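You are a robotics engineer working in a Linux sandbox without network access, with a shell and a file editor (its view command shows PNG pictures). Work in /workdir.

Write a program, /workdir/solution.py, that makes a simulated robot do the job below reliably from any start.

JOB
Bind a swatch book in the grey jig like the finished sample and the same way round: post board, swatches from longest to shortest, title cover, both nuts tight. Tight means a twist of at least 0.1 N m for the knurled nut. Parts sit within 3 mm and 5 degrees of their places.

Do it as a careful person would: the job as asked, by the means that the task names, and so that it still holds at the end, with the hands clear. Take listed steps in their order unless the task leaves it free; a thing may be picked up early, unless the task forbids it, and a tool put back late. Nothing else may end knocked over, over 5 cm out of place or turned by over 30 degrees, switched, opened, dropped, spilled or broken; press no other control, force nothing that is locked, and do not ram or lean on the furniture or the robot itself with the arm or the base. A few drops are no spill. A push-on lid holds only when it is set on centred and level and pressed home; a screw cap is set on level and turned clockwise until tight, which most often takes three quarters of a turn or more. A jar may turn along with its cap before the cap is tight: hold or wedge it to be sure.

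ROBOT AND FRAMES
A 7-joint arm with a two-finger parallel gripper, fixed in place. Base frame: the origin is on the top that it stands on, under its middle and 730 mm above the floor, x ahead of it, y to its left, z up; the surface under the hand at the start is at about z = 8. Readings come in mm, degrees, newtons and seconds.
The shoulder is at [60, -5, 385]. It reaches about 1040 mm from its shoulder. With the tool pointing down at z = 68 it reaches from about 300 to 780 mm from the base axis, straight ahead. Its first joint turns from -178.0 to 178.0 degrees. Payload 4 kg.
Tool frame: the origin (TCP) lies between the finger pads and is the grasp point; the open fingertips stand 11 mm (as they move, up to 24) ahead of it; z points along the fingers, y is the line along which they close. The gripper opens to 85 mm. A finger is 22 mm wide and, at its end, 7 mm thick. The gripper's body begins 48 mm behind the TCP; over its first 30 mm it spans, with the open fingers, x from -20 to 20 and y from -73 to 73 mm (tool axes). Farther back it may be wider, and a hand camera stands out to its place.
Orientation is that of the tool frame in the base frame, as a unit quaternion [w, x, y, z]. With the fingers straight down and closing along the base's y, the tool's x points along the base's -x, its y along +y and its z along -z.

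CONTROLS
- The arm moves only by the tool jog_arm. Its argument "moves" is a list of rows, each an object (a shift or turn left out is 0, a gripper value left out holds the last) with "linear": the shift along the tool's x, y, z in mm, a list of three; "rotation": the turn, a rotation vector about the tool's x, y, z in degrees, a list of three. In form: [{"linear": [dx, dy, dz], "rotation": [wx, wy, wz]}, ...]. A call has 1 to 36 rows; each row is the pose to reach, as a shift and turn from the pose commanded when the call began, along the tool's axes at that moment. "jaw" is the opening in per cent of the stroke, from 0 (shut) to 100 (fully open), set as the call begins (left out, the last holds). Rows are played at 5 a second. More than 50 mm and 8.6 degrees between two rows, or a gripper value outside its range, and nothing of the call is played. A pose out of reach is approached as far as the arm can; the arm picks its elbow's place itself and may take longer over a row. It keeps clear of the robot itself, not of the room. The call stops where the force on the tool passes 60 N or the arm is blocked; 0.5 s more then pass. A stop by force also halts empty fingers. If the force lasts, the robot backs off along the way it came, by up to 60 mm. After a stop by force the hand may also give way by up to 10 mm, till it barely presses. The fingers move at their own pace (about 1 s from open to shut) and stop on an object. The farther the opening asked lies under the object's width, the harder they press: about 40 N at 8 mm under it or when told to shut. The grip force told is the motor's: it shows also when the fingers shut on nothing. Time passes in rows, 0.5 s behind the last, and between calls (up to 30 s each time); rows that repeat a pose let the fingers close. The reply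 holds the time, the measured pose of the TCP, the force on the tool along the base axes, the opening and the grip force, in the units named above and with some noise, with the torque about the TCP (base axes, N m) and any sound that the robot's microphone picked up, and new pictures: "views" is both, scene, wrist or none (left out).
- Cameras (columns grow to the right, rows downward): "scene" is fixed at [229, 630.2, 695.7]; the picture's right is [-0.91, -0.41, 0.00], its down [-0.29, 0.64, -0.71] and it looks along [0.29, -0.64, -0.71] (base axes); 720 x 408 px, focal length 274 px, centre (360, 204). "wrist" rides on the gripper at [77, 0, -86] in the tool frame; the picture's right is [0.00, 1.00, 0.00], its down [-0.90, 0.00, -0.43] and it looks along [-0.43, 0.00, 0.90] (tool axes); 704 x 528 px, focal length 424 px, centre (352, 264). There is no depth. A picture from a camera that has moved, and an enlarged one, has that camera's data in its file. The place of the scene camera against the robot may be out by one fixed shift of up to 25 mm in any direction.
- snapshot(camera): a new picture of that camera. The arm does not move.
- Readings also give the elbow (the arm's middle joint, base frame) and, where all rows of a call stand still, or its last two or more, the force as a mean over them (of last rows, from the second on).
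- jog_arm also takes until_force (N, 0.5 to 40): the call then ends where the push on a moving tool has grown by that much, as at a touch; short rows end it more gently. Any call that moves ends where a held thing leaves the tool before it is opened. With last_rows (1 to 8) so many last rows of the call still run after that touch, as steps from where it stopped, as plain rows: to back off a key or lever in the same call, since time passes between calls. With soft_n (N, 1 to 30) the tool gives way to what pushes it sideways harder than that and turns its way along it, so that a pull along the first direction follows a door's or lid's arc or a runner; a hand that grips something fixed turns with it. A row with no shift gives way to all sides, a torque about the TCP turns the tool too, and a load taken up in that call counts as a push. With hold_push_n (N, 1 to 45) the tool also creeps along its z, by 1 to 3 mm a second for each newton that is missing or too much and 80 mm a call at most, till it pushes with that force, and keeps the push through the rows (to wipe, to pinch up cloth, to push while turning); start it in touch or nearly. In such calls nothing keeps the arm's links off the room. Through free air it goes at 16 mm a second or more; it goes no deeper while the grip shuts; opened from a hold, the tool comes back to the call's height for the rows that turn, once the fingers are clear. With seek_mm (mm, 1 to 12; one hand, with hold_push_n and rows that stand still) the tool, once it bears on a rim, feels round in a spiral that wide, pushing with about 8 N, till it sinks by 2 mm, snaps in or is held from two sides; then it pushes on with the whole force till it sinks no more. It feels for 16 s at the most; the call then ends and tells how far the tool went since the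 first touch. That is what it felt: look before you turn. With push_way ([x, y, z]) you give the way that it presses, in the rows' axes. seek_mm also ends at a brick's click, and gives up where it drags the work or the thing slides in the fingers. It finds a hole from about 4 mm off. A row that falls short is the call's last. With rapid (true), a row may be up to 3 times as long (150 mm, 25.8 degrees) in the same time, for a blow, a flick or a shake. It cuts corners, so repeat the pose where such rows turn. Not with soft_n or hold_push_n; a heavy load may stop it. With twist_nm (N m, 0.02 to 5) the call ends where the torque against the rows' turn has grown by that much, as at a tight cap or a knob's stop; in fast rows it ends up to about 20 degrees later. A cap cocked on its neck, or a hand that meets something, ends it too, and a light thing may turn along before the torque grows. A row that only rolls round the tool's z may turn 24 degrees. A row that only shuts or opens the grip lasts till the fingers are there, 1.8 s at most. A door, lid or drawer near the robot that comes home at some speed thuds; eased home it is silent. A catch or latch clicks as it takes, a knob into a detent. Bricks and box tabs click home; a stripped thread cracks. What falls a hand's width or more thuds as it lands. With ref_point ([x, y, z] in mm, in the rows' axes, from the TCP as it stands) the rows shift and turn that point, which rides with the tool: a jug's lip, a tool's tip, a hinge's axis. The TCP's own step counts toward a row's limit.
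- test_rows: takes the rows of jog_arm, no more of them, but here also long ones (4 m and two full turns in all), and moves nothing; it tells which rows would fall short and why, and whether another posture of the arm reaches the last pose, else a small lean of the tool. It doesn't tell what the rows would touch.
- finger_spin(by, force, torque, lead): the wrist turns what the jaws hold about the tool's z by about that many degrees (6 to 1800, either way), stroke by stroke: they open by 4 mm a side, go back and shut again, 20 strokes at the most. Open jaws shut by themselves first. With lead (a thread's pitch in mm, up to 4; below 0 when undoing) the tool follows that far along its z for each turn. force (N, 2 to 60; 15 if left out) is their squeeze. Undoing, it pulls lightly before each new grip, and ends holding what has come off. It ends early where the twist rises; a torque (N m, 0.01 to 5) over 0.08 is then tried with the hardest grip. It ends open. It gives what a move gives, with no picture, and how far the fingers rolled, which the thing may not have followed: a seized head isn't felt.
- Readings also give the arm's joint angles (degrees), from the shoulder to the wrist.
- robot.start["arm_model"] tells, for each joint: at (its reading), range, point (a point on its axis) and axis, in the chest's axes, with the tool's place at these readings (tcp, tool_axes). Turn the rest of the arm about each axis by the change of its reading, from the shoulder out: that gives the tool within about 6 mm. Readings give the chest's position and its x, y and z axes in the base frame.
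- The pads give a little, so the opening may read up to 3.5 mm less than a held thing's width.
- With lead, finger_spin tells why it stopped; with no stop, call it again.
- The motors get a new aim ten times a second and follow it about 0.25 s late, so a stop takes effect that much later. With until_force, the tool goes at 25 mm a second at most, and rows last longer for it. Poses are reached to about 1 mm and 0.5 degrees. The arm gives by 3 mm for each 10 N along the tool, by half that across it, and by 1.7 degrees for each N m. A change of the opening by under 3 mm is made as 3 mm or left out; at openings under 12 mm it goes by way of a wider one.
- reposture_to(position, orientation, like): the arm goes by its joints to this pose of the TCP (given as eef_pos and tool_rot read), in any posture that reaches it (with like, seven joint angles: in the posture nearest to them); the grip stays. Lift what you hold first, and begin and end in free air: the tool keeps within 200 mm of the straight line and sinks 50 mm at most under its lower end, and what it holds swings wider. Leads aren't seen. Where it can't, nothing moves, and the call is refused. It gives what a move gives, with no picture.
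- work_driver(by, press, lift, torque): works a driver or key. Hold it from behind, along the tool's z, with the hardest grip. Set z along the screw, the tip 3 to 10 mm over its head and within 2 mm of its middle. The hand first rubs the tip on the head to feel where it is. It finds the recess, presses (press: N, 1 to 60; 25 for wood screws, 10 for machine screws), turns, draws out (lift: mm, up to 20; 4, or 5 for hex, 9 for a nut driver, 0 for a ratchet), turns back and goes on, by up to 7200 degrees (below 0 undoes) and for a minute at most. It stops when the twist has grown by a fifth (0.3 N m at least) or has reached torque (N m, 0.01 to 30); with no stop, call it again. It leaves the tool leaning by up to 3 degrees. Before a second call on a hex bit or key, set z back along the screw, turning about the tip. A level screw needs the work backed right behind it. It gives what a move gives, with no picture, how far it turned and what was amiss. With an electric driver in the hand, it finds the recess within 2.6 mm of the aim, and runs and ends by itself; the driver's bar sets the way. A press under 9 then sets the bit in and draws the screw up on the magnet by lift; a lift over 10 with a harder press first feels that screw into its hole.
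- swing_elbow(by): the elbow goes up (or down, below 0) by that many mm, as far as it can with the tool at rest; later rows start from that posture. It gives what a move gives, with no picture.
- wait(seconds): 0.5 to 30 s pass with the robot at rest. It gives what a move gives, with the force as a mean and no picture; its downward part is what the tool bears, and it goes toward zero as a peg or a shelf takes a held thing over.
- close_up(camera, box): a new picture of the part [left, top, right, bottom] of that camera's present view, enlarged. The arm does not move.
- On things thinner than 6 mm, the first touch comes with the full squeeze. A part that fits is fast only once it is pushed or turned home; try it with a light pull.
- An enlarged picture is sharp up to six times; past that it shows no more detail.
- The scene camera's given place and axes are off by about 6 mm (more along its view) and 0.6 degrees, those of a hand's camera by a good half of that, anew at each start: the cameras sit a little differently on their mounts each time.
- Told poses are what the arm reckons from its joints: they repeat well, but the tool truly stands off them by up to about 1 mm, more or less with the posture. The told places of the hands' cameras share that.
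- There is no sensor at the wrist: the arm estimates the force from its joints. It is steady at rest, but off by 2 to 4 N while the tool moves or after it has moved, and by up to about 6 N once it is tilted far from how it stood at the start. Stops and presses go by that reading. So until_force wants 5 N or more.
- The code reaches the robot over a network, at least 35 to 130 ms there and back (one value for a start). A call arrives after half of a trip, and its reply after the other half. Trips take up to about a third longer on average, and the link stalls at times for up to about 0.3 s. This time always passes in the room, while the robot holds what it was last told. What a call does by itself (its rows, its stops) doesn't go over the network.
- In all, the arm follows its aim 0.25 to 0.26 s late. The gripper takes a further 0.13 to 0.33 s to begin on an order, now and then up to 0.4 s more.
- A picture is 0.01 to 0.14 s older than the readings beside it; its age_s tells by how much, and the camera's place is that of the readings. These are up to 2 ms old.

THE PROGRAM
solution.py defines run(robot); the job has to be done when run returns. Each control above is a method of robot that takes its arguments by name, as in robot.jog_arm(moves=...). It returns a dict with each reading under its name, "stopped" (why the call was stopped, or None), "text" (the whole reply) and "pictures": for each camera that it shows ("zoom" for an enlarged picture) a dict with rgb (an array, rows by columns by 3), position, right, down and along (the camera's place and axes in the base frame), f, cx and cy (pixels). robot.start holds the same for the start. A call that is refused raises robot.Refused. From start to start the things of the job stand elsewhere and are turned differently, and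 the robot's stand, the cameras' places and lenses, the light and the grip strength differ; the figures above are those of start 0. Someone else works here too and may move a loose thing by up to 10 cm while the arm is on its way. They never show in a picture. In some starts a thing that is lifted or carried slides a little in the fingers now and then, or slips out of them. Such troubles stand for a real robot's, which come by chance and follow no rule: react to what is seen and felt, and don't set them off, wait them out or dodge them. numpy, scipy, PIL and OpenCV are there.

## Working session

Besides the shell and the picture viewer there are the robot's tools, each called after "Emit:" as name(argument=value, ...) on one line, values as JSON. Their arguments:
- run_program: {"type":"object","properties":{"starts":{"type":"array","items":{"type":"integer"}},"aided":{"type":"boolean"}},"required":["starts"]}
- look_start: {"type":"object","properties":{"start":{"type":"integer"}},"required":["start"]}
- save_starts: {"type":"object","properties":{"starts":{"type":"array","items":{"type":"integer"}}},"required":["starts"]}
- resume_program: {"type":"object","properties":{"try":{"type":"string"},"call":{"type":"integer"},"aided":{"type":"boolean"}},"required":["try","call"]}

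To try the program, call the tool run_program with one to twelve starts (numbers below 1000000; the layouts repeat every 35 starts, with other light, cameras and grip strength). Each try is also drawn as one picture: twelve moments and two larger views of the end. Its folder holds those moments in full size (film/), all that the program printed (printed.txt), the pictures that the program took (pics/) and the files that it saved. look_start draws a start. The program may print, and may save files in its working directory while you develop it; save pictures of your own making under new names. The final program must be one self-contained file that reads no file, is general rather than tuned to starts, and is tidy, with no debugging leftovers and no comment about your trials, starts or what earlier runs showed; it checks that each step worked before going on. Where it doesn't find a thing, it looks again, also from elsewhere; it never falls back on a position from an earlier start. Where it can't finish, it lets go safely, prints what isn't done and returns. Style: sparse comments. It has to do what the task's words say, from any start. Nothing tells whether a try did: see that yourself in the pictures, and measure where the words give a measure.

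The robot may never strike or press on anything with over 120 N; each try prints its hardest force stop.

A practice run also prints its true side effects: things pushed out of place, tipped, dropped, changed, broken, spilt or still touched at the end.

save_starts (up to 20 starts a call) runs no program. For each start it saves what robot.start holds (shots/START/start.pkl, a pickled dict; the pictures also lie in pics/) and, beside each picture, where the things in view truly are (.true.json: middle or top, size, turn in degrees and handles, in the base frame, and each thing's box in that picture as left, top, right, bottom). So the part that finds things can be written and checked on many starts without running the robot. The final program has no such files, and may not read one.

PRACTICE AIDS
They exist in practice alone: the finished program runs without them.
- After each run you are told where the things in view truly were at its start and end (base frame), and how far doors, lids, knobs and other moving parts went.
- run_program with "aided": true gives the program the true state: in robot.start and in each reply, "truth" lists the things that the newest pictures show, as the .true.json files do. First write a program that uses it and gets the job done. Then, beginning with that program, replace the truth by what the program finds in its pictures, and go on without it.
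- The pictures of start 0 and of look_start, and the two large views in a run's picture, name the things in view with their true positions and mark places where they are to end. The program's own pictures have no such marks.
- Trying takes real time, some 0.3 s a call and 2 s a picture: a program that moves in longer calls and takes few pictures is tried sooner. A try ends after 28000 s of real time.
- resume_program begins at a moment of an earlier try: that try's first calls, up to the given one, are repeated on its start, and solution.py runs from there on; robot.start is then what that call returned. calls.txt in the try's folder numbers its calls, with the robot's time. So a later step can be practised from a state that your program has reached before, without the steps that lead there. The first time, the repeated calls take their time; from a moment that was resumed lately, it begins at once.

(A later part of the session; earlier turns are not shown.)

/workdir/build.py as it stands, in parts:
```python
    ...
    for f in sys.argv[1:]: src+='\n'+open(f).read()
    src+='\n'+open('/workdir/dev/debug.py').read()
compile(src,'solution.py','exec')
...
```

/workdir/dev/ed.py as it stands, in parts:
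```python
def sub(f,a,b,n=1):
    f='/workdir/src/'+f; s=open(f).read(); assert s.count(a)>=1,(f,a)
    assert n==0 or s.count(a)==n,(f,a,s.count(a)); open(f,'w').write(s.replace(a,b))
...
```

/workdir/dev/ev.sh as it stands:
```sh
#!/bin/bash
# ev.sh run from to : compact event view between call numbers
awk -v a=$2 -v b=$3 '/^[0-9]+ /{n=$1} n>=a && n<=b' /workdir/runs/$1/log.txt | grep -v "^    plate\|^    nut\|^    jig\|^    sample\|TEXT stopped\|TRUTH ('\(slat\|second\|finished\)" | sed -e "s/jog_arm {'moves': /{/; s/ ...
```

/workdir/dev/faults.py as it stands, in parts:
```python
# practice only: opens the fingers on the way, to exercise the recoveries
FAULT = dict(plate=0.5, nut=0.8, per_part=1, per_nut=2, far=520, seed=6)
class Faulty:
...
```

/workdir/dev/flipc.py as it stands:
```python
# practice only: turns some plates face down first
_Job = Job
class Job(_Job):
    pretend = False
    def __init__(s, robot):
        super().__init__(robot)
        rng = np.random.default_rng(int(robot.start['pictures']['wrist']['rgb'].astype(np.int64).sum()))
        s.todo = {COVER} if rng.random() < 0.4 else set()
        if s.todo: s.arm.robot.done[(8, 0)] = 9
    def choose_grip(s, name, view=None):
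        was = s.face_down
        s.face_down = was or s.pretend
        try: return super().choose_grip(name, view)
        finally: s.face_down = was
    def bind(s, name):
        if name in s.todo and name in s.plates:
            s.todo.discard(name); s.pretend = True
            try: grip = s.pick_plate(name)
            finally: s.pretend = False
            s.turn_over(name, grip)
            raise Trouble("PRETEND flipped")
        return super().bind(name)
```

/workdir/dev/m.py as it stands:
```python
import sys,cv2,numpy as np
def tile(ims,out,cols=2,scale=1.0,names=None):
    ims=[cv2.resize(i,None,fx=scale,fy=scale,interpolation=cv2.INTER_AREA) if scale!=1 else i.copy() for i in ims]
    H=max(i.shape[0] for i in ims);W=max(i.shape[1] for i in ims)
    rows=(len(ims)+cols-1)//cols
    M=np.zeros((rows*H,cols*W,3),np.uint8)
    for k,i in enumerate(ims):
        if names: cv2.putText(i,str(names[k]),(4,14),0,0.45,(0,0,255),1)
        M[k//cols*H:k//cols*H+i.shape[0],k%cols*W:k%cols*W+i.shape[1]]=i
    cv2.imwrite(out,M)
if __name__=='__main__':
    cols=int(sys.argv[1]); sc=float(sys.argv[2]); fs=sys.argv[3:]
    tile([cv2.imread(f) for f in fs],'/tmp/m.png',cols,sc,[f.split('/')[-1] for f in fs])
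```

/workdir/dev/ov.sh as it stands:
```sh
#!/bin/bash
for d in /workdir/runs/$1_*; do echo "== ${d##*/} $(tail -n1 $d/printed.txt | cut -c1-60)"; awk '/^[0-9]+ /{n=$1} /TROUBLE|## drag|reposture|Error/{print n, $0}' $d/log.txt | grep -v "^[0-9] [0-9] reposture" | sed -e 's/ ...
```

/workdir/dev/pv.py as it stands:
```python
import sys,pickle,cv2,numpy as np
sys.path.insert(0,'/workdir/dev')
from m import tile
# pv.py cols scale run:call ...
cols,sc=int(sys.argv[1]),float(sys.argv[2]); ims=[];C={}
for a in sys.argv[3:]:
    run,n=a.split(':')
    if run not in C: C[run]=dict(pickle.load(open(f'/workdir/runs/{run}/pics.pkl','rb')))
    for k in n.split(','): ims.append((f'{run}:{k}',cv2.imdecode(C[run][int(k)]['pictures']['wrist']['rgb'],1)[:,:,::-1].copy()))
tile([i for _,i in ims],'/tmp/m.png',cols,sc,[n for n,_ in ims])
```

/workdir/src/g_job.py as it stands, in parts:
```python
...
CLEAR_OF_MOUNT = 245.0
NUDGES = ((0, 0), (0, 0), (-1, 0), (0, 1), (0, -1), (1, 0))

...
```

```bash
cd /workdir && for r in "023_start18 214 226" "023_start17 220 230" "023_start13 293 303" "023_start20 283 297"; do set -- $r; echo == $1; awk -v a=$2 -v b=$3 '/^[0-9]+ /{n=$1} n>=a && n<=b' runs/$1/log.txt | grep "^## \|TRUTH ('title\| 'views'" | sed -e "s/jog_arm.*} t [0-9.]* //; s/ F .*//" | cut -c1-130 | head -22; done; python3 dev/pv.py 3 0.66 023_start18:219 023_start17:224 023_start13:297
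```

```text
== 023_start18
216 [322.7, 222.4, 230.0]
      TRUTH ('title cover', (94.0, 54.0, 3.0)) ([294.0, 224.0, 9.0], 180.0, 9, [0.0, 18.0])
## grip title cover [  0.     0.    18.99 180.     0.     0.  ] 0.6
217 [295.9, 224.5, 156.2]
## hover title cover [293.87 224.32   9.82   6.44   8.79  -0.36] 0.85
## title 1704 [102.08 230.24]
## grip title cover [ -8.78   0.    19.49 180.    -8.     0.  ] 1.7
## grip title cover [  0.     0.    18.99 180.     0.     0.  ] 0.6
218 [315.6, 208.0, 150.6]
## hover title cover [293.14 224.35   7.56   5.83   9.02  -0.58] 0.69
## title 1704 [ 92.76 223.49]
## grip title cover [ -8.78   1.99  16.68 174.19  -7.96   0.81] 2.9
219 [287.8, 224.7, 48.3]
      TRUTH ('title cover', (94.0, 54.0, 3.0)) ([376.0, 201.0, 2.0], 177.0, 0, [0.0, 3.0])
## close title cover [293.96 224.27   8.84   5.18   9.24  -2.05] 0.06
## TROUBLE ('title cover',) the title cover has moved
## grip title cover [  0.     0.    18.99 180.     0.     0.  ] 0.6
222 [315.0, 209.9, 148.5]
## hover title cover [376.1  200.83   0.14   0.06  -0.04  -2.45] 0.76
## title 1229 [104.38 246.28]
## grip title cover [  0.     0.    18.99 180.     0.     0.  ] 0.5
## grip title cover [  0.     0.    18.99 180.     0.     0.  ] 0.5
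== 023_start17
222 [457.3, 210.1, 230.1]
      TRUTH ('title cover', (94.0, 54.0, 3.0)) ([524.0, 198.0, 2.0], -14.0, 180, [0.0, 3.0])
## grip title cover [  0.     0.    18.99 180.     0.     0.  ] 1.4
223 [524.0, 197.0, 143.5]
## hover title cover [523.93 197.85  -0.57  -0.01   0.   -13.86] 0.94
## title 1704 [108.75 116.46]
## grip title cover [-36.69   0.    21.32 180.   -29.     0.  ] 5.0
224 [477.0, 209.5, 40.7]
      TRUTH ('title cover', (94.0, 54.0, 3.0)) ([616.0, 198.0, 2.0], -16.0, 180, [0.0, 3.0])
## close title cover [523.71 197.57  -1.18   0.04  -0.   -14.4 ] 0.01
## TROUBLE ('title cover',) the title cover has moved
## grip title cover [-36.69   0.    21.32 180.   -29.     0.  ] 5.0
227 [429.7, 220.4, 130.3]
## hover title cover [616.54 197.49  -0.08   0.05  -0.02 -16.39] 0.7
## title 1017 [83.8  87.99]
## grip title cover [-36.69   0.    21.32 180.   -29.     0.  ] 4.0
## grip title cover [-36.69   0.    21.32 180.   -29.     0.  ] 4.0
229 [524.0, 224.5, 130.7]
## hover title cover [616.3  197.7    0.32  -0.11  -0.03 -16.39] 0.94
## title 1704 [91.   96.63]
## grip title cover [-36.69   0.    21.32 180.   -29.     0.  ] 3.3
230 [570.8, 210.6, 41.3]
== 023_start13
295 [416.6, 252.0, 230.4]
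      TRUTH ('title cover', (94.0, 54.0, 3.0)) ([451.0, 245.0, 2.0], -176.0, 0, [0.0, 3.0])
## grip title cover [  0.     0.    18.99 180.     0.     0.  ] 1.2
296 [452.0, 245.2, 143.5]
## hover title cover [452.34 244.91  -0.07  -0.02   0.05   4.16] 0.91
## title 1704 [ 76.12 182.34]
## grip title cover [  0.     0.    18.99 180.     0.     0.  ] 0.6
297 [452.8, 245.4, 42.2]
      TRUTH ('title cover', (94.0, 54.0, 3.0)) ([413.0, 218.0, 2.0], -177.0, 0, [0.0, 3.0])
## close title cover [451.19 244.54  -1.    -0.05  -0.03   5.67] 0.05
## TROUBLE ('title cover',) the title cover has moved
## grip title cover [  0.     0.    18.99 180.     0.     0.  ] 0.6
300 [452.3, 244.1, 144.1]
## hover title cover [413.99 217.51  -0.03  -0.03  -0.12   3.21] 0.88
## title 1704 [ 64.71 164.67]
## grip title cover [  0.     0.    18.99 180.     0.     0.  ] 0.6
## grip title cover [  0.     0.    18.99 180.     0.     0.  ] 0.6
301 [413.7, 216.9, 144.2]
## hover title cover [414.11 217.53   0.31  -0.05   0.02   3.14] 0.92
## title 1704 [ 75.51 180.62]
## grip title cover [  0.     0.    18.99 180.     0.     0.  ] 0.4
302 [413.9, 217.6, 42.0]
== 023_start20
285 [506.4, 75.4, 112.9]
286 [550.4, 75.5, 113.3]
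## screwed [-0.06 -0.55  0.1  -0.11  0.02  0.  ] 0.84
## nut take [445.06  -6.46  26.38 180.     0.    -0.22] 0.0
288 [445.2, -6.4, 137.1]
## hover nut [445.41  -6.16   5.66   0.     0.     0.  ] 0.93
## nut take [445.41  -6.16  26.54 180.     0.    -0.17] 0.0
290 [445.3, -6.1, 54.8]
## close nut [445.02  -5.8    5.76   0.     0.    -0.  ] 0.07
## TROUBLE (1,) the nut has moved
293 [444.1, 75.5, 112.8]
294 [489.3, 75.3, 112.5]
## screwed [ 1.02 -1.36  9.48 -0.04  0.06 -0.  ] 0.2
296 [424.8, -6.1, 229.9]
## nuts seen [ 507.49  -24.46    7.61    5.05    1.42 -121.07]
## nut take [507.49 -24.46  27.64 180.     0.    -2.48] 0.0
297 [507.3, -24.3, 137.6]
## hover nut [ 507.77  -24.54    7.05   -0.43   -0.06 -121.13] 0.93
## nut take [507.77 -24.54  27.86 180.     0.    -2.49] 0.0
```

View /tmp/m.png

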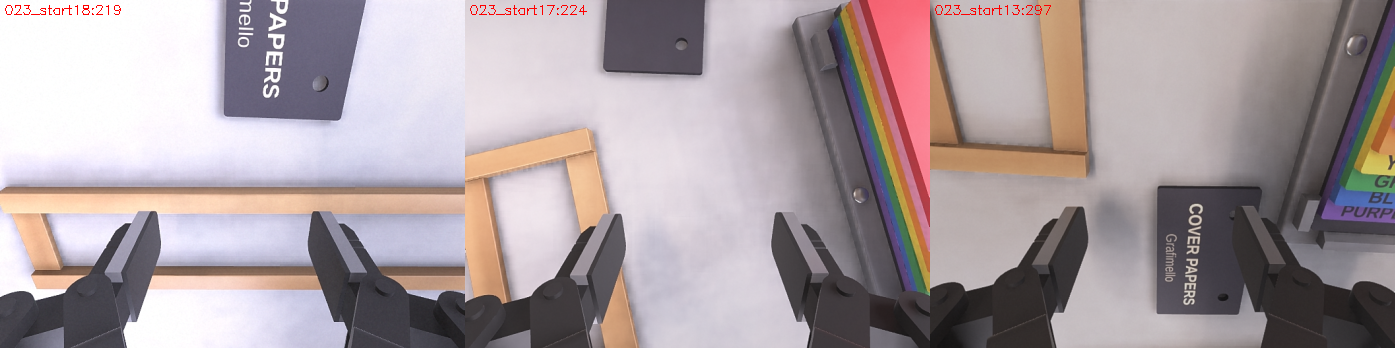

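```bash
cd /workdir && python3 - <<'E'
import sys; sys.path.insert(0,'/workdir/dev')
from ed import *
sub('g_job.py','NUDGES = ((0, 0), (0, 0), (-1, 0), (0, 1), (0, -1), (1, 0))','NUDGES = ((0, 0), (0, 0), (-1.4, 0), (1.4, 0), (0, 1.4), (0, -1.4), (-2.8, 0), (2.8, 0))')
E
sed -i 's/seed=6/seed=7/; s/plate=0.5, nut=0.8/plate=0.4, nut=0.9/; s/far=520/far=420/' dev/faults.py && sed -i 's/rng.random() < 0.4/rng.random() < 0.2/' dev/flipc.py && python3 build.py dev/faults.py dev/flipc.py
```

```text
2192 lines
```

Emit:
run_program(starts=[16,51,55,21,22,23,24,25,26,27,29,34], aided=true)

```text
start 16: the program ran to its end; ended at 1151 s after 401 calls; force stops 0; side effects: none; picture: runs/024_start16/film.png
truly, at the start (base frame, mm): post board middle [463.0, 252.0, 29.0], turned 13.0 degrees; paper swatch middle [207.0, 152.0, 10.0], turned 165.0 degrees; paper swatch middle [702.0, 177.0, 10.0], turned -178.0 degrees; paper swatch middle [250.0, 315.0, 10.0], turned 165.0 degrees; paper swatch middle [709.0, 9.0, 10.0], turned -178.0 degrees; paper swatch middle [185.0, 71.0, 10.0], turned 165.0 degrees; paper swatch middle [699.0, 261.0, 10.0], turned -178.0 degrees; paper swatch middle [706.0, 93.0, 10.0], turned -178.0 degrees; title cover middle [229.0, 233.0, 10.0], turned 165.0 degrees; knurled nut middle [750.0, 347.0, 6.0], turned -5.0 degrees; knurled nut middle [602.0, 307.0, 6.0], turned 172.0 degrees; finished sample middle [456.0, 13.0, 37.0], turned 153.0 degrees; slat rest middle [436.0, 297.0, 4.0], turned -168.0 degrees; slat rest middle [218.0, 193.0, 4.0], turned 165.0 degrees; slat rest middle [704.0, 135.0, 4.0], turned -178.0 degrees
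truly, at the end (base frame, mm): post board middle [480.0, 140.0, 31.0], turned 180.0 degrees; paper swatch middle [485.0, 140.0, 13.0], turned 180.0 degrees; paper swatch middle [491.0, 140.0, 18.0], turned 180.0 degrees; paper swatch middle [496.0, 140.0, 22.0], turned 180.0 degrees; paper swatch middle [500.0, 140.0, 27.0], turned 180.0 degrees; paper swatch middle [506.0, 140.0, 31.0], turned 180.0 degrees; paper swatch middle [510.0, 140.0, 36.0], turned 180.0 degrees; paper swatch middle [516.0, 139.0, 40.0], turned 180.0 degrees; title cover middle [521.0, 140.0, 44.0], turned 180.0 degrees; knurled nut middle [551.0, 125.0, 51.0], turned -130.0 degrees; knurled nut middle [489.0, 125.0, 51.0], turned 133.0 degrees; finished sample middle [456.0, 13.0, 37.0], turned 153.0 degrees; slat rest middle [437.0, 298.0, 4.0], turned -167.0 degrees; slat rest middle [704.0, 135.0, 4.0], turned -178.0 degrees; slat rest middle [216.0, 198.0, 4.0], turned 165.0 degrees
truly, parts that move: second left window sash turns from 0 (shut) to 80 (open) degrees: 0 at the start, 0 to 0 on the way, 0 at the end
The swatch book is bound and both nuts are tight.

start 51: the program ran to its end; ended at 948 s after 313 calls; force stops 0; side effects: none; picture: runs/024_start51/film.png
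truly, at the start (base frame, mm): post board middle [463.0, 252.0, 29.0], turned 13.0 degrees; paper swatch middle [207.0, 152.0, 10.0], turned 165.0 degrees; paper swatch middle [702.0, 177.0, 10.0], turned -178.0 degrees; paper swatch middle [250.0, 315.0, 10.0], turned 165.0 degrees; paper swatch middle [709.0, 9.0, 10.0], turned -178.0 degrees; paper swatch middle [185.0, 71.0, 10.0], turned 165.0 degrees; paper swatch middle [699.0, 261.0, 10.0], turned -178.0 degrees; paper swatch middle [706.0, 93.0, 10.0], turned -178.0 degrees; title cover middle [229.0, 233.0, 10.0], turned 165.0 degrees; knurled nut middle [750.0, 347.0, 6.0], turned -5.0 degrees; knurled nut middle [602.0, 307.0, 6.0], turned 172.0 degrees; slat rest middle [436.0, 297.0, 4.0], turned -168.0 degrees; finished sample middle [456.0, 13.0, 37.0], turned 153.0 degrees; slat rest middle [704.0, 135.0, 4.0], turned -178.0 degrees; slat rest middle [218.0, 193.0, 4.0], turned 165.0 degrees
truly, at the end (base frame, mm): post board middle [480.0, 140.0, 31.0], turned 180.0 degrees; paper swatch middle [485.0, 140.0, 13.0], turned 180.0 degrees; paper swatch middle [490.0, 140.0, 18.0], turned 180.0 degrees; paper swatch middle [494.0, 140.0, 22.0], turned 180.0 degrees; paper swatch middle [499.0, 139.0, 27.0], turned 180.0 degrees; paper swatch middle [505.0, 140.0, 31.0], turned 180.0 degrees; paper swatch middle [510.0, 140.0, 36.0], turned 180.0 degrees; paper swatch middle [515.0, 140.0, 40.0], turned -180.0 degrees; title cover middle [521.0, 140.0, 44.0], turned 179.0 degrees; knurled nut middle [551.0, 125.0, 51.0], turned -35.0 degrees; knurled nut middle [489.0, 125.0, 51.0], turned 147.0 degrees; finished sample middle [456.0, 13.0, 37.0], turned 153.0 degrees; slat rest middle [436.0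, 297.0, 4.0], turned -168.0 degrees; slat rest middle [704.0, 135.0, 4.0], turned -178.0 degrees; slat rest middle [218.0, 193.0, 4.0], turned 165.0 degrees
truly, parts that move: second left window sash turns from 0 (shut) to 80 (open) degrees: 0 at the start, 0 to 0 on the way, 0 at the end
The swatch book is bound and both nuts are tight.

start 55: the program ran to its end; ended at 463 s after 245 calls; force stops 0; side effects: none; picture: runs/024_start55/film.png
truly, at the start (base frame, mm): post board middle [483.0, 235.0, 27.0], turned 95.0 degrees; paper swatch middle [217.0, 126.0, 10.0], turned 172.0 degrees; paper swatch middle [697.0, 174.0, 10.0], turned -177.0 degrees; paper swatch middle [239.0, 293.0, 10.0], turned 172.0 degrees; paper swatch middle [705.0, 6.0, 10.0], turned -177.0 degrees; paper swatch middle [206.0, 43.0, 10.0], turned 172.0 degrees; paper swatch middle [693.0, 258.0, 10.0], turned -177.0 degrees; paper swatch middle [701.0, 90.0, 10.0], turned -177.0 degrees; title cover middle [228.0, 210.0, 10.0], turned 172.0 degrees; knurled nut middle [592.0, 61.0, 6.0], turned -129.0 degrees; knurled nut middle [445.0, -6.0, 6.0], turned -63.0 degrees; slat rest middle [481.0, 290.0, 4.0], turned -176.0 degrees; slat rest middle [223.0, 168.0, 4.0], turned 172.0 degrees; finished sample middle [418.0, -103.0, 37.0], turned 169.0 degrees; slat rest middle [699.0, 132.0, 4.0], turned -177.0 degrees
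truly, at the end (base frame, mm): 
truly, parts that move: second left window sash turns from 0 (shut) to 80 (open) degrees: 0 at the start, 0 to 0 on the way, 0 at the end
Stopped because the title cover has moved. Not done: title cover, nut, nut.

start 21: the program ran to its end; ended at 2080 s after 403 calls; force stops 0; side effects: none; picture: runs/024_start21/film.png
truly, at the start (base frame, mm): post board middle [599.0, 199.0, 31.0], turned -119.0 degrees; paper swatch middle [309.0, 77.0, 10.0], turned 165.0 degrees; paper swatch middle [753.0, 136.0, 10.0], turned 176.0 degrees; paper swatch middle [352.0, 240.0, 10.0], turned 165.0 degrees; paper swatch middle [740.0, -31.0, 10.0], turned 176.0 degrees; paper swatch middle [287.0, -4.0, 10.0], turned 165.0 degrees; paper swatch middle [759.0, 220.0, 10.0], turned 176.0 degrees; paper swatch middle [747.0, 52.0, 10.0], turned 176.0 degrees; title cover middle [330.0, 159.0, 10.0], turned 165.0 degrees; knurled nut middle [408.0, -159.0, 6.0], turned -46.0 degrees; knurled nut middle [604.0, 104.0, 6.0], turned 127.0 degrees; slat rest middle [320.0, 118.0, 4.0], turned 165.0 degrees; slat rest middle [530.0, 220.0, 4.0], turned 180.0 degrees; finished sample middle [546.0, -104.0, 37.0], turned -156.0 degrees
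truly, at the end (base frame, mm): post board middle [530.0, 40.0, 31.0], turned 180.0 degrees; paper swatch middle [535.0, 40.0, 13.0], turned 180.0 degrees; paper swatch middle [540.0, 40.0, 18.0], turned 180.0 degrees; paper swatch middle [545.0, 40.0, 22.0], turned 180.0 degrees; paper swatch middle [550.0, 40.0, 27.0], turned 180.0 degrees; paper swatch middle [555.0, 39.0, 31.0], turned 180.0 degrees; paper swatch middle [560.0, 40.0, 36.0], turned 179.0 degrees; paper swatch middle [565.0, 40.0, 40.0], turned 179.0 degrees; title cover middle [570.0, 40.0, 44.0], turned 179.0 degrees; knurled nut middle [539.0, 25.0, 51.0], turned -85.0 degrees; knurled nut middle [601.0, 25.0, 51.0], turned 61.0 degrees; finished sample middle [546.0, -104.0, 37.0], turned -156.0 degrees; slat rest middle [530.0, 220.0, 4.0], turned -180.0 degrees; slat rest middle [750.0, 94.0, 4.0], turned 176.0 degrees; slat rest middle [320.0, 118.0, 4.0], turned 165.0 degrees
The swatch book is bound and both nuts are tight.

start 22: the program ran to its end; ended at 1302 s after 466 calls; force stops 0; side effects: none; picture: runs/024_start22/film.png
truly, at the start (base frame, mm): post board middle [543.0, 329.0, 31.0], turned -156.0 degrees; paper swatch middle [312.0, 150.0, 10.0], turned -177.0 degrees; paper swatch middle [738.0, 209.0, 10.0], turned -164.0 degrees; paper swatch middle [304.0, 318.0, 10.0], turned -177.0 degrees; paper swatch middle [783.0, 47.0, 10.0], turned -164.0 degrees; paper swatch middle [316.0, 66.0, 10.0], turned -177.0 degrees; paper swatch middle [715.0, 290.0, 10.0], turned -164.0 degrees; paper swatch middle [760.0, 128.0, 10.0], turned -164.0 degrees; title cover middle [308.0, 234.0, 10.0], turned -177.0 degrees; knurled nut middle [611.0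, 78.0, 6.0], turned 84.0 degrees; knurled nut middle [597.0, 227.0, 6.0], turned 176.0 degrees; slat rest middle [310.0, 192.0, 4.0], turned -177.0 degrees; slat rest middle [530.0, 320.0, 4.0], turned 180.0 degrees
truly, at the end (base frame, mm): post board middle [530.0, 140.0, 31.0], turned 180.0 degrees; paper swatch middle [535.0, 140.0, 13.0], turned 180.0 degrees; paper swatch middle [540.0, 141.0, 18.0], turned 180.0 degrees; paper swatch middle [545.0, 140.0, 22.0], turned 180.0 degrees; paper swatch middle [549.0, 140.0, 27.0], turned 180.0 degrees; paper swatch middle [555.0, 140.0, 31.0], turned -179.0 degrees; paper swatch middle [560.0, 141.0, 36.0], turned -180.0 degrees; paper swatch middle [565.0, 140.0, 40.0], turned 180.0 degrees; title cover middle [571.0, 141.0, 44.0], turned 180.0 degrees; knurled nut middle [601.0, 125.0, 51.0], turned 19.0 degrees; knurled nut middle [539.0, 125.0, 51.0], turned 157.0 degrees; finished sample middle [511.0, 4.0, 37.0], turned -178.0 degrees; slat rest middle [530.0, 320.0, 4.0], turned -180.0 degrees; slat rest middle [749.0, 168.0, 4.0], turned -164.0 degrees; slat rest middle [310.0, 192.0, 4.0], turned -177.0 degrees
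truly, parts that move: second left window sash turns from 0 (shut) to 80 (open) degrees: 0 at the start, 0 to 0 on the way, 0 at the end
The swatch book is bound and both nuts are tight.

start 23: the program ran to its end; ended at 1047 s after 338 calls; force stops 0; side effects: none; picture: runs/024_start23/film.png
truly, at the start (base frame, mm): post board middle [526.0, 317.0, 31.0], turned 160.0 degrees; paper swatch middle [263.0, 61.0, 10.0], turned 180.0 degrees; paper swatch middle [752.0, 195.0, 10.0], turned 176.0 degrees; paper swatch middle [264.0, 229.0, 10.0], turned 180.0 degrees; paper swatch middle [741.0, 27.0, 10.0], turned 176.0 degrees; paper swatch middle [263.0, -23.0, 10.0], turned 180.0 degrees; paper swatch middle [757.0, 279.0, 10.0], turned 176.0 degrees; paper swatch middle [746.0, 111.0, 10.0], turned 176.0 degrees; title cover middle [263.0, 145.0, 10.0], turned 180.0 degrees; knurled nut middle [618.0, 232.0, 6.0], turned -57.0 degrees; knurled nut middle [629.0, -6.0, 6.0], turned -71.0 degrees; slat rest middle [557.0, 338.0, 4.0], turned 178.0 degrees; finished sample middle [494.0, 18.0, 37.0], turned 171.0 degrees; slat rest middle [263.0, 103.0, 4.0], turned 180.0 degrees; slat rest middle [749.0, 153.0, 4.0], turned 176.0 degrees
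truly, at the end (base frame, mm): post board middle [530.0, 140.0, 31.0], turned 180.0 degrees; paper swatch middle [535.0, 140.0, 13.0], turned 180.0 degrees; paper swatch middle [540.0, 140.0, 18.0], turned 180.0 degrees; paper swatch middle [545.0, 140.0, 22.0], turned 180.0 degrees; paper swatch middle [550.0, 140.0, 27.0], turned 179.0 degrees; paper swatch middle [555.0, 140.0, 31.0], turned 179.0 degrees; paper swatch middle [560.0, 140.0, 36.0], turned 179.0 degrees; paper swatch middle [565.0, 140.0, 40.0], turned 179.0 degrees; title cover middle [570.0, 140.0, 44.0], turned 179.0 degrees; knurled nut middle [539.0, 125.0, 51.0], turned -134.0 degrees; knurled nut middle [601.0, 125.0, 51.0], turned -146.0 degrees; finished sample middle [494.0, 18.0, 37.0], turned 171.0 degrees; slat rest middle [749.0, 153.0, 4.0], turned 176.0 degrees; slat rest middle [557.0, 338.0, 4.0], turned 178.0 degrees; slat rest middle [263.0, 103.0, 4.0], turned 180.0 degrees
truly, parts that move: second left window sash turns from 0 (shut) to 80 (open) degrees: 0 at the start, 0 to 0 on the way, 0 at the end
The swatch book is bound and both nuts are tight.

start 24: the program ran to its end; ended at 1048 s after 349 calls; force stops 0; side effects: none; picture: runs/024_start24/film.png
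truly, at the start (base frame, mm): post board middle [462.0, 276.0, 30.0], turned 177.0 degrees; paper swatch middle [242.0, 119.0, 10.0], turned 179.0 degrees; paper swatch middle [695.0, 179.0, 10.0], turned 173.0 degrees; paper swatch middle [245.0, 287.0, 10.0], turned 179.0 degrees; paper swatch middle [675.0, 12.0, 10.0], turned 173.0 degrees; paper swatch middle [240.0, 35.0, 10.0], turned 179.0 degrees; paper swatch middle [704.0, 262.0, 10.0], turned 173.0 degrees; paper swatch middle [685.0, 95.0, 10.0], turned 173.0 degrees; title cover middle [243.0, 203.0, 10.0], turned 179.0 degrees; knurled nut middle [552.0, 74.0, 6.0], turned 113.0 degrees; knurled nut middle [367.0, 344.0, 6.0], turned -78.0 degrees; second left window sash middle [489.0, -303.0, 585.0], turned to 0.0 degrees (shut 0.0, open 80.0); second left window handle middle [235.0, -229.0, 447.0], turned to 0.0 degrees (shut 0.0, open 90.0); finished sample middle [431.0, -61.0, 37.0], turned -157.0 degrees
truly, at the end (base frame, mm): post board middle [480.0, 140.0, 31.0], turned 180.0 degrees; paper swatch middle [484.0, 140.0, 13.0], turned 180.0 degrees; paper swatch middle [489.0, 140.0, 18.0], turned 180.0 degrees; paper swatch middle [495.0, 140.0, 22.0], turned 179.0 degrees; paper swatch middle [500.0, 139.0, 27.0], turned 180.0 degrees; paper swatch middle [505.0, 139.0, 31.0], turned 180.0 degrees; paper swatch middle [509.0, 139.0, 36.0], turned 180.0 degrees; paper swatch middle [515.0, 139.0, 40.0], turned 180.0 degrees; title cover middle [520.0, 139.0, 44.0], turned 180.0 degrees; knurled nut middle [551.0, 125.0, 51.0], turned 42.0 degrees; knurled nut middle [489.0, 125.0, 51.0], turned -129.0 degrees; slat rest middle [646.0, 104.0, 4.0], turned 172.0 degrees; finished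 sample middle [431.0, -61.0, 37.0], turned -157.0 degrees; slat rest middle [480.0, 320.0, 4.0], turned 180.0 degrees; slat rest middle [242.0, 161.0, 4.0], turned 179.0 degrees
truly, parts that move: second left window sash turns from 0 (shut) to 80 (open) degrees: 0 at the start, 0 to 0 on the way, 0 at the end; second left window handle turns from 0 (shut) to 90 (open) degrees: 0 at the start, 0 to 0 on the way, 0 at the end
The swatch book is bound and both nuts are tight.

start 25: the program ran to its end; ended at 894 s after 270 calls; force stops 0; side effects: none; picture: runs/024_start25/film.png
truly, at the start (base frame, mm): post board middle [595.0, 284.0, 32.0], turned 26.0 degrees; paper swatch middle [291.0, 27.0, 10.0], turned -178.0 degrees; paper swatch middle [760.0, 102.0, 10.0], turned -180.0 degrees; paper swatch middle [284.0, 195.0, 10.0], turned -178.0 degrees; paper swatch middle [760.0, -66.0, 10.0], turned -180.0 degrees; paper swatch middle [294.0, -57.0, 10.0], turned -178.0 degrees; paper swatch middle [759.0, 186.0, 10.0], turned -180.0 degrees; paper swatch middle [760.0, 18.0, 10.0], turned -180.0 degrees; title cover middle [288.0, 111.0, 10.0], turned -178.0 degrees; knurled nut middle [547.0, 27.0, 6.0], turned -67.0 degrees; knurled nut middle [383.0, 114.0, 6.0], turned -46.0 degrees; second left window handle middle [285.0, -279.0, 447.0], turned to 0.0 degrees (shut 0.0, open 90.0); second left window sash middle [539.0, -353.0, 585.0], turned to 0.0 degrees (shut 0.0, open 80.0); finished sample middle [510.0, -99.0, 37.0], turned -169.0 degrees
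truly, at the end (base frame, mm): post board middle [530.0, 90.0, 31.0], turned 180.0 degrees; paper swatch middle [535.0, 90.0, 13.0], turned -180.0 degrees; paper swatch middle [540.0, 90.0, 18.0], turned 180.0 degrees; paper swatch middle [544.0, 90.0, 22.0], turned 180.0 degrees; paper swatch middle [549.0, 90.0, 27.0], turned 180.0 degrees; paper swatch middle [555.0, 90.0, 31.0], turned 180.0 degrees; paper swatch middle [559.0, 90.0, 36.0], turned 179.0 degrees; paper swatch middle [565.0, 90.0, 40.0], turned 180.0 degrees; title cover middle [570.0, 91.0, 44.0], turned 180.0 degrees; knurled nut middle [601.0, 75.0, 51.0], turned -142.0 degrees; knurled nut middle [539.0, 75.0, 51.0], turned -61.0 degrees; finished sample middle [510.0, -99.0, 37.0], turned -169.0 degrees; slat rest middle [535.0, 263.0, 4.0], turned 180.0 degrees; slat rest middle [760.0, 63.0, 4.0], turned -180.0 degrees; slat rest middle [289.0, 69.0, 4.0], turned -178.0 degrees
truly, parts that move: second left window handle turns from 0 (shut) to 90 (open) degrees: 0 at the start, 0 to 0 on the way, 0 at the end; second left window sash turns from 0 (shut) to 80 (open) degrees: 0 at the start, 0 to 0 on the way, 0 at the end
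The swatch book is bound and both nuts are tight.

start 26: the program ran to its end; ended at 332 s after 178 calls; force stops 0; side effects: none; picture: runs/024_start26/film.png
truly, at the start (base frame, mm): post board middle [569.0, 304.0, 30.0], turned 50.0 degrees; paper swatch middle [286.0, 149.0, 10.0], turned 165.0 degrees; paper swatch middle [756.0, 193.0, 10.0], turned 163.0 degrees; paper swatch middle [328.0, 312.0, 10.0], turned 165.0 degrees; paper swatch middle [708.0, 33.0, 10.0], turned 163.0 degrees; paper swatch middle [265.0, 68.0, 10.0], turned 165.0 degrees; paper swatch middle [781.0, 274.0, 10.0], turned 163.0 degrees; paper swatch middle [732.0, 113.0, 10.0], turned 163.0 degrees; title cover middle [307.0, 230.0, 10.0], turned 165.0 degrees; knurled nut middle [462.0, -123.0, 6.0], turned 52.0 degrees; knurled nut middle [418.0, 108.0, 6.0], turned 45.0 degrees; finished sample middle [513.0, -24.0, 37.0], turned -178.0 degrees; second left window sash middle [539.0, -303.0, 585.0], turned to 0.0 degrees (shut 0.0, open 80.0); slat rest middle [744.0, 153.0, 4.0], turned 163.0 degrees
truly, at the end (base frame, mm): post board middle [530.0, 140.0, 31.0], turned 180.0 degrees; paper swatch middle [519.0, 168.0, 17.0], turned -179.0 degrees; paper swatch middle [756.0, 193.0, 10.0], turned 163.0 degrees; paper swatch middle [328.0, 312.0, 10.0], turned 165.0 degrees; paper swatch middle [708.0, 33.0, 10.0], turned 163.0 degrees; paper swatch middle [265.0, 68.0, 10.0], turned 165.0 degrees; paper swatch middle [781.0, 274.0, 10.0], turned 163.0 degrees; paper swatch middle [732.0, 113.0, 10.0], turned 163.0 degrees; title cover middle [307.0, 230.0, 10.0], turned 165.0 degrees; knurled nut middle [462.0, -123.0, 6.0], turned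 52.0 degrees; knurled nut middle [418.0, 108.0, 6.0], turned 45.0 degrees; slat rest middle [530.0, 320.0, 4.0], turned 180.0 degrees; finished sample middle [513.0, -24.0, 37.0], turned -178.0 degrees; slat rest middle [296.0, 190.0, 4.0], turned 165.0 degrees; slat rest middle [744.0, 153.0, 4.0], turned 163.0 degrees
truly, parts that move: second left window sash turns from 0 (shut) to 80 (open) degrees: 0 at the start, 0 to 0 on the way, 0 at the end
Stopped because the purple swatch is not properly in the fingers. Not done: purple swatch, blue swatch, green swatch, yellow swatch, orange swatch, pink swatch, red swatch, title cover, nut, nut.

start 27: the program ran to its end; ended at 918 s after 300 calls; force stops 0; side effects: none; picture: runs/024_start27/film.png
truly, at the start (base frame, mm): post board middle [588.0, 291.0, 31.0], turned -24.0 degrees; paper swatch middle [317.0, 82.0, 10.0], turned -169.0 degrees; paper swatch middle [781.0, 184.0, 10.0], turned 176.0 degrees; paper swatch middle [285.0, 247.0, 10.0], turned -169.0 degrees; paper swatch middle [769.0, 17.0, 10.0], turned 176.0 degrees; paper swatch middle [333.0, -1.0, 10.0], turned -169.0 degrees; paper swatch middle [788.0, 268.0, 10.0], turned 176.0 degrees; paper swatch middle [775.0, 101.0, 10.0], turned 176.0 degrees; title cover middle [301.0, 164.0, 10.0], turned -169.0 degrees; knurled nut middle [555.0, 176.0, 6.0], turned -14.0 degrees; knurled nut middle [487.0, 171.0, 6.0], turned -66.0 degrees; slat rest middle [548.0, 264.0, 4.0], turned 173.0 degrees; slat rest middle [309.0, 123.0, 4.0], turned -169.0 degrees
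truly, at the end (base frame, mm): post board middle [530.0, 90.0, 31.0], turned 180.0 degrees; paper swatch middle [534.0, 90.0, 13.0], turned 180.0 degrees; paper swatch middle [540.0, 90.0, 18.0], turned 180.0 degrees; paper swatch middle [544.0, 90.0, 22.0], turned 180.0 degrees; paper swatch middle [549.0, 90.0, 27.0], turned 180.0 degrees; paper swatch middle [554.0, 89.0, 31.0], turned 180.0 degrees; paper swatch middle [559.0, 89.0, 36.0], turned 180.0 degrees; paper swatch middle [564.0, 90.0, 40.0], turned 180.0 degrees; title cover middle [570.0, 90.0, 44.0], turned -180.0 degrees; knurled nut middle [539.0, 75.0, 51.0], turned -46.0 degrees; knurled nut middle [601.0, 75.0, 51.0], turned -98.0 degrees; finished sample middle [550.0, -22.0, 37.0], turned 166.0 degrees; slat rest middle [548.0, 264.0, 4.0], turned 173.0 degrees; slat rest middle [309.0, 123.0, 4.0], turned -169.0 degrees; slat rest middle [778.0, 142.0, 4.0], turned 176.0 degrees
truly, parts that move: second left window sash turns from 0 (shut) to 80 (open) degrees: 0 at the start, 0 to 0 on the way, 0 at the end
The swatch book is bound and both nuts are tight.

start 29: the program ran to its end; ended at 914 s after 307 calls; force stops 0; side effects: none; picture: runs/024_start29/film.png
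truly, at the start (base frame, mm): post board middle [457.0, 92.0, 31.0], turned 179.0 degrees; paper swatch middle [237.0, -207.0, 10.0], turned 161.0 degrees; paper swatch middle [724.0, -85.0, 10.0], turned -177.0 degrees; paper swatch middle [293.0, -49.0, 10.0], turned 161.0 degrees; paper swatch middle [731.0, -253.0, 10.0], turned -177.0 degrees; paper swatch middle [210.0, -287.0, 10.0], turned 161.0 degrees; paper swatch middle [720.0, -1.0, 10.0], turned -177.0 degrees; paper swatch middle [727.0, -169.0, 10.0], turned -177.0 degrees; title cover middle [265.0, -128.0, 10.0], turned 161.0 degrees; knurled nut middle [560.0, -53.0, 6.0], turned 154.0 degrees; knurled nut middle [610.0, -50.0, 6.0], turned 152.0 degrees; finished sample middle [488.0, -296.0, 37.0], turned -153.0 degrees; slat rest middle [725.0, -127.0, 4.0], turned -177.0 degrees; slat rest middle [251.0, -168.0, 4.0], turned 161.0 degrees; slat rest middle [457.0, 92.0, 4.0], turned 179.0 degrees; second left window handle middle [235.0, -479.0, 447.0], turned to 0.0 degrees (shut 0.0, open 90.0)
truly, at the end (base frame, mm): post board middle [480.0, -110.0, 31.0], turned 180.0 degrees; paper swatch middle [485.0, -110.0, 13.0], turned 180.0 degrees; paper swatch middle [490.0, -110.0, 18.0], turned -180.0 degrees; paper swatch middle [496.0, -110.0, 22.0], turned 180.0 degrees; paper swatch middle [501.0, -111.0, 27.0], turned 180.0 degrees; paper swatch middle [505.0, -111.0, 31.0], turned 180.0 degrees; paper swatch middle [511.0, -110.0, 36.0], turned 180.0 degrees; paper swatch middle [515.0, -110.0, 40.0], turned 180.0 degrees; title cover middle [521.0, -110.0, 44.0], turned 180.0 degrees; knurled nut middle [489.0, -125.0, 51.0], turned -138.0 degrees; knurled nut middle [551.0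, -125.0, 51.0], turned 126.0 degrees; finished sample middle [488.0, -296.0, 37.0], turned -153.0 degrees; slat rest middle [457.0, 92.0, 4.0], turned 179.0 degrees; slat rest middle [725.0, -127.0, 4.0], turned -177.0 degrees; slat rest middle [251.0, -168.0, 4.0], turned 161.0 degrees
truly, parts that move: second left window handle turns from 0 (shut) to 90 (open) degrees: 0 at the start, 0 to 0 on the way, 0 at the end; second left window sash turns from 0 (shut) to 80 (open) degrees: 0 at the start, 0 to 0 on the way, 0 at the end
The swatch book is bound and both nuts are tight.

start 34: the program ran to its end; ended at 886 s after 288 calls; force stops 0; side effects: none; picture: runs/024_start34/film.png
truly, at the start (base frame, mm): post board middle [553.0, 247.0, 31.0], turned -57.0 degrees; paper swatch middle [238.0, 100.0, 10.0], turned 167.0 degrees; paper swatch middle [713.0, 242.0, 10.0], turned 175.0 degrees; paper swatch middle [275.0, 264.0, 10.0], turned 167.0 degrees; paper swatch middle [697.0, 75.0, 10.0], turned 175.0 degrees; paper swatch middle [220.0, 18.0, 10.0], turned 167.0 degrees; paper swatch middle [721.0, 325.0, 10.0], turned 175.0 degrees; paper swatch middle [705.0, 158.0, 10.0], turned 175.0 degrees; title cover middle [257.0, 182.0, 10.0], turned 167.0 degrees; knurled nut middle [366.0, 173.0, 6.0], turned -4.0 degrees; knurled nut middle [419.0, 232.0, 6.0], turned 34.0 degrees; finished sample middle [446.0, -61.0, 37.0], turned 165.0 degrees; slat rest middle [709.0, 200.0, 4.0], turned 175.0 degrees; second left window handle middle [235.0, -229.0, 447.0], turned to 0.0 degrees (shut 0.0, open 90.0); second left window sash middle [489.0, -303.0, 585.0], turned to 0.0 degrees (shut 0.0, open 80.0); slat rest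 middle [247.0, 141.0, 4.0], turned 167.0 degrees
truly, at the end (base frame, mm): post board middle [480.0, 140.0, 31.0], turned -180.0 degrees; paper swatch middle [485.0, 140.0, 13.0], turned -180.0 degrees; paper swatch middle [491.0, 140.0, 18.0], turned 180.0 degrees; paper swatch middle [496.0, 140.0, 22.0], turned 180.0 degrees; paper swatch middle [501.0, 140.0, 27.0], turned -180.0 degrees; paper swatch middle [506.0, 140.0, 31.0], turned -180.0 degrees; paper swatch middle [510.0, 140.0, 36.0], turned -180.0 degrees; paper swatch middle [516.0, 141.0, 40.0], turned 180.0 degrees; title cover middle [521.0, 140.0, 44.0], turned -180.0 degrees; knurled nut middle [551.0, 125.0, 51.0], turned 2.0 degrees; knurled nut middle [489.0, 125.0, 51.0], turned 1.0 degrees; finished sample middle [446.0, -61.0, 37.0], turned 165.0 degrees; slat rest middle [480.0, 320.0, 4.0], turned -180.0 degrees; slat rest middle [709.0, 200.0, 4.0], turned 175.0 degrees; slat rest middle [247.0, 140.0, 4.0], turned 167.0 degrees
truly, parts that move: second left window handle turns from 0 (shut) to 90 (open) degrees: 0 at the start, 0 to 0 on the way, 0 at the end; second left window sash turns from 0 (shut) to 80 (open) degrees: 0 at the start, 0 to 0 on the way, 0 at the end
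The swatch book is bound and both nuts are tight.
```

```bash
cd /workdir && bash dev/ov.sh 024
```

```text
== 024_start16 The swatch book is bound and both nuts are tight.
36 purple INJ;88 green INJ;98 green SLIP 8:;129 yellow INJ;159 orange the orange is not properly in the fingers;232 title cover INJ;259 0 the fingers missed the nut;275 0 INJ;291 0 INJ;334 1 INJ;
== 024_start21 The swatch book is bound and both nuts are tight.
18 post board INJ;64 blue INJ;96 green INJ;128 yellow INJ;277 0 the nut does not come off the post;314 0 the nut does not come off the post;339 1 INJ;355 1 INJ;
== 024_start22 The swatch book is bound and both nuts are tight.
18 post board INJ;44 purple SLIP 9:;95 green INJ;124 yellow SLIP 7:;137 yellow INJ;207 red INJ;239 title cover INJ;243 drag [-30. 51.96 0. ];251 drag [-30. 51.96 0. ];259 drag [-15.53 57.96 0. ];267 drag [-15.53 57.96 0. ];275 drag [-95.26 55. 0. ];283 drag [-95.26 55. 0. ];290 title cover the title cover cannot be reached;292 drag [-28.28 28.28 0. ];300 drag [-28.28 28.28 0. ];308 drag [-28.28 28.28 0. ];316 drag [-28.28 28.28 0. ];355 title cover the title cover does not lie in its place;372 title cover the title cover does not lie in its place;389 title cover the title cover does not lie in its place;
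== 024_start23 The swatch book is bound and both nuts are tight.
18 post board INJ;102 yellow INJ;208 0 INJ;251 1 INJ;260 1 the nut has moved;
== 024_start24 The swatch book is bound and both nuts are tight.
90 yellow INJ;99 yellow the fingers missed the yellow;107 yellow the fingers missed the yellow;110 drag [-51.96 -30. 0. ];123 yellow the fingers missed the yellow;129 yellow something is in the way beside the yellow;132 drag [-10.35 -38.64 0. ];188 pink INJ;242 title cover PRETEND flipped;259 title cover the title cover lay face down;318 1 INJ;
== 024_start25 The swatch book is bound and both nuts are tight.
35 purple INJ;67 blue INJ;212 0 INJ;
== 024_start26 Stopped because the purple swatch is not properly in the fin
34 purple INJ;47 purple the purple is not properly in the fingers;63 purple the purple is not properly in the fingers;78 purple the purple is not properly in the fingers;94 purple the purple is not properly in the fingers;109 purple the purple is not properly in the fingers;125 purple the purple is not properly in the fingers;141 purple the purple is not properly in the fingers;156 purple the purple is not properly in the fingers;172 purple the purple is not properly in the fingers;
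== 024_start27 The swatch book is bound and both nuts are tight.
37 purple INJ;88 green INJ;158 pink INJ;190 red INJ;
== 024_start29 The swatch book is bound and both nuts are tight.
19 post board INJ;70 blue SLIP 3:;84 blue INJ;115 yellow SLIP 6:;128 yellow INJ;160 orange INJ;215 red the red is not properly in the fingers;
== 024_start34 The swatch book is bound and both nuts are tight.
54 blue INJ;105 yellow INJ;110 yellow the yellow has moved;142 orange INJ;
== 024_start51 The swatch book is bound and both nuts are tight.
75 green INJ;164 red INJ;195 title cover INJ;206 title cover SLIP 6:;265 1 INJ;
== 024_start55 Stopped because the title cover has moved. Not done: title c
52 blue INJ;83 green INJ;133 orange INJ;205 title cover PRETEND flipped;211 title cover the title cover has moved;215 title cover the title cover has moved;219 title cover the title cover has moved;223 title cover the title cover has moved;227 title cover the title cover has moved;231 title cover the title cover has moved;235 title cover the title cover has moved;239 title cover the title cover has moved;243 title cover the title cover has moved;
```

```bash
cd /workdir && bash dev/ev.sh 024_start26 34 63 "T ('post\|T ('title\|T ('knurl" | grep "^##\|T (\| V}" | cut -c1-130; echo; bash dev/ev.sh 024_start55 204 216 "T ('post\|T ('paper\|T ('knurl"| cut -c1-130; awk '/^[0-9]+ /{n=$1} n==211' runs/024_start55/log.txt | cut -c1-160; python3 dev/pv.py 2 1 024_start26:38,47 024_start55:210,211
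```

```text
## TROUBLE ('purple swatch',) the arm stopped: INJECTED the held thing left the tool
37 {6, jaw: 100, V} [502.1, 171, 230.5] F [0.5, -0.2, 0.5] w 85.1 0.0 
 T ('paper swatch', (164, 54, 4)) ([519, 175, 17], -180, 0, [15, 20])
## grip purple swatch [-41. 0. 18.99 180. 0. 0. ] 0.7
38 {6, jaw: 77.5, V} [512.9, 175.6, 160.6] F [0.4, 0.1, 1.3] w 66.3 0.1 
## hover purple swatch [554.6 174.46 15.53 -0.21 -0.21 0.4 ] 0.95
## grip purple swatch [-41. 0. 18.99 180. 0. 0. ] 0.7
39 {7, jaw: 77.5, V} [513.2, 175, 57.8] F [0.7, -0.4, 0.2] w 66.3 0.1 
## close purple swatch [554.46 174.56 15.11 -0.19 -0.14 0.39] 0.95
45 {6, V} [499.1, 202.1, 104.4] F [0.5, 1.1, -0.9] w 54.1 19.5 
 T ('paper swatch', (164, 54, 4)) ([505, 202, 87], -180, 1, [84, 90])
## held purple swatch [ -41.5 0.3 19.67 -179.39 -0.21 0.06] 0.64
## posts [-0.3 -0.69 0. 0. 0. 0.07] 0.92 [-0.2 -0.43 -0. -0. -0. 0.07] 0.87 39
47 {4, V} [528.8, 139.4, 80.2] F [1, 0.4, 0.4] w 54.1 19.4 
 T ('paper swatch', (164, 54, 4)) ([535, 139, 63], -180, 0, [60, 66])
## held purple swatch [ -41.32 0.28 19.78 -179.41 -0.06 0.01] 0.0
## TROUBLE ('purple swatch',) the purple swatch is not properly in the fingers
55 {6, jaw: 100, V} [492.9, 174.4, 230.2] F [1.2, 0.8, -1.1] w 85.1 0.1 
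 T ('paper swatch', (164, 54, 4)) ([519, 174, 17], -180, 0, [15, 20])
## grip purple swatch [-41. 0. 18.99 180. 0. 0. ] 0.7
56 {6, jaw: 77.5, V} [512.8, 174, 159.5] F [0.4, -0.9, 0.3] w 66.3 0.0 
## hover purple swatch [554.34 174.29 15.67 -0.16 -0.25 0.5 ] 0.95
## grip purple swatch [-41. 0. 18.99 180. 0. 0. ] 0.7
57 {6, jaw: 77.5, V} [513.1, 174.1, 57.8] F [1.3, -0.1, 0.5] w 66.3 0.0 
## close purple swatch [554.45 174.3 15.06 -0.11 -0.11 0.47] 0.94
63 {6, V} [498.6, 200.9, 103.8] F [1.8, 0.5, 0.7] w 54.1 19.5 
 T ('paper swatch', (164, 54, 4)) ([504, 201, 87], -180, 1, [84, 89])
## held purple swatch [ -41.26 0.42 19.18 -179.59 -0.05 0.04] 0.0
## TROUBLE ('purple swatch',) the purple swatch is not properly in the fingers

204 {5, jaw: 82.2} [546.2, 24.3, 35.9] F [-2.1, 1.8, 0.1] w 69.9 0.0 
205 {2} [546, 24.3, 50.9] F [0.1, 0.5, 0.3] w 69.9 0.0 
## TROUBLE ('title cover',) PRETEND flipped
206 {2} [546.3, 30, 70.5] F [-0.9, 1.4, 0.6] w 69.9 0.1 
207 {3} [545.9, 30.1, 135.5] F [-0.3, 1.5, -0.6] w 69.9 0.1 
208 {17, jaw: 100, V} [526, 23.7, 230.2] F [0.2, 0.7, -0.1] w 84.9 0.1 
## grip title cover [ 0. 0. 18.99 180. 0. 0. ] 2.2
209 {18, jaw: 77.5, V} [539.6, -23, 143.4] F [0.1, 0.4, 0.9] w 66.0 0.1 
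## hover title cover [539.92 -22.87 -0.58 0.1 0.17 -97.75] 0.92
## title 1704 [83.22 88.35]
## grip title cover [-36.69 0. 21.32 180. 29. 180. ] 5.7
210 {24, jaw: 77.5} [548.7, 42.7, 103.1] F [0.7, 0.8, -0.1] w 66.0 0.0 
211 {10, jaw: 77.5, V} [545.4, 24.6, 41] F [-0.1, 0.6, -0.9] w 66.0 0.0 
## close title cover [540.11 -22.61 -0.04 0.04 0.14 -97.83] 0.29
## TROUBLE ('title cover',) the title cover has moved
212 {2} [547.3, 34.2, 58.9] F [0.3, 1.9, 1.4] w 66.0 0.1 
213 {3} [547.5, 33.9, 136.2] F [-1.7, 0.9, -0.7] w 66.0 0.0 
## grip title cover [-36.69 0. 21.32 180. 29. 180. ] 5.7
214 {4, jaw: 77.5, V} [553.4, 73.5, 130.7] F [1.1, 0.6, -1.4] w 66.0 0.0 
## hover title cover [540.11 -22.77 -0.34 -0.06 0.09 -97.79] 0.79
## title 1704 [122.96 129.32]
## grip title cover [-36.69 0. 21.32 180. 29. 180. ] 5.2
215 {6, jaw: 77.5, V} [546.9, 24.5, 41.4] F [-1.6, 2.9, -1.7] w 66.0 0.1 
## close title cover [539.91 -23.39 0.05 0.2 0.18 -97.74] 0.29
## TROUBLE ('title cover',) the title cover has moved
216 {2} [548.7, 34.1, 59.4] F [-0.1, 0.5, 0.7] w 66.0 0.1 
211 jog_arm {'moves': 10, 'jaw': 77.5, 'views': 'wrist'} t 413.4 [545.4, 24.6, 41.0] F [-0.1, 0.6, -0.9] M [-0.23, -0.15, 0.07] w 66.0 0.0 q [6, 65, -22, 86, 55
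## close title cover [540.11 -22.61  -0.04   0.04   0.14 -97.83] 0.29
## TROUBLE ('title cover',) the title cover has movedTraceback (most recent call last):
  File "/workdir/dev/pv.py", line 9, in <module>
    for k in n.split(','): ims.append((f'{run}:{k}',cv2.imdecode(C[run][int(k)]['pictures']['wrist']['rgb'],1)[:,:,::-1].copy()))
                                                                 ~~~~~~^^^^^^^^
KeyError: 210
```

```bash
cd /workdir && python3 dev/pv.py 3 0.66 024_start26:45,47,63 024_start55:211 024_start29:215 024_start16:159; grep -n "## held" runs/024_start29/log.txt | grep red;  grep -n "## held" runs/024_start16/log.txt | grep orange; bash dev/ev.sh 024_start16 155 159 "T ('post\|T ('title\|T ('knurl"
```

```text
683:## held red swatch [  -7.5    -0.17   23.81 -179.92   -6.91    0.52] 0.85
691:## held red swatch [  -7.6    -0.27   23.9  -179.74   -7.09    0.52] 0.84
706:## held red swatch [  -8.84   -0.9    22.18 -179.83   -6.84    0.59] 0.43
549:## held orange swatch [  -7.3    -0.03   19.17 -179.91   34.21   -0.11] 0.26
583:## held orange swatch [   2.6    -0.09   19.26 -179.78   32.2     0.63] 0.73
591:## held orange swatch [   2.64   -0.06   19.23 -179.91   32.09    0.67] 0.86
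602:## held orange swatch [   2.7    -0.02   19.3  -179.99   32.08    0.62] 0.78
155 {6, uf: 6.0} [194.3, 68.2, 24.2] F [-0.3, -3, 1.3] w 66.3 0.6 
156 {1} [196.1, 67.4, 25.8] F [-1.5, -3.7, -0.7] w 66.0 0.1 
157 {5, jaw: 56.9} [196.1, 68.1, 27] F [-2, -2.4, 3] w 53.9 32.4 
158 {10} [244.9, 68, 102.5] F [-0.6, -1.8, -2.3] w 53.9 31.8 
159 {16, V} [485.7, 202.7, 102.7] F [-0.8, -2.9, -1.3] w 53.9 32.4 
 T ('paper swatch', (124, 54, 4)) ([472, 203, 84], 180, 4, [78, 90])
## held orange swatch [ -7.3 -0.03 19.17 -179.91 34.21 -0.11] 0.26
## TROUBLE ('orange swatch',) the orange swatch is not properly in the fingers
```

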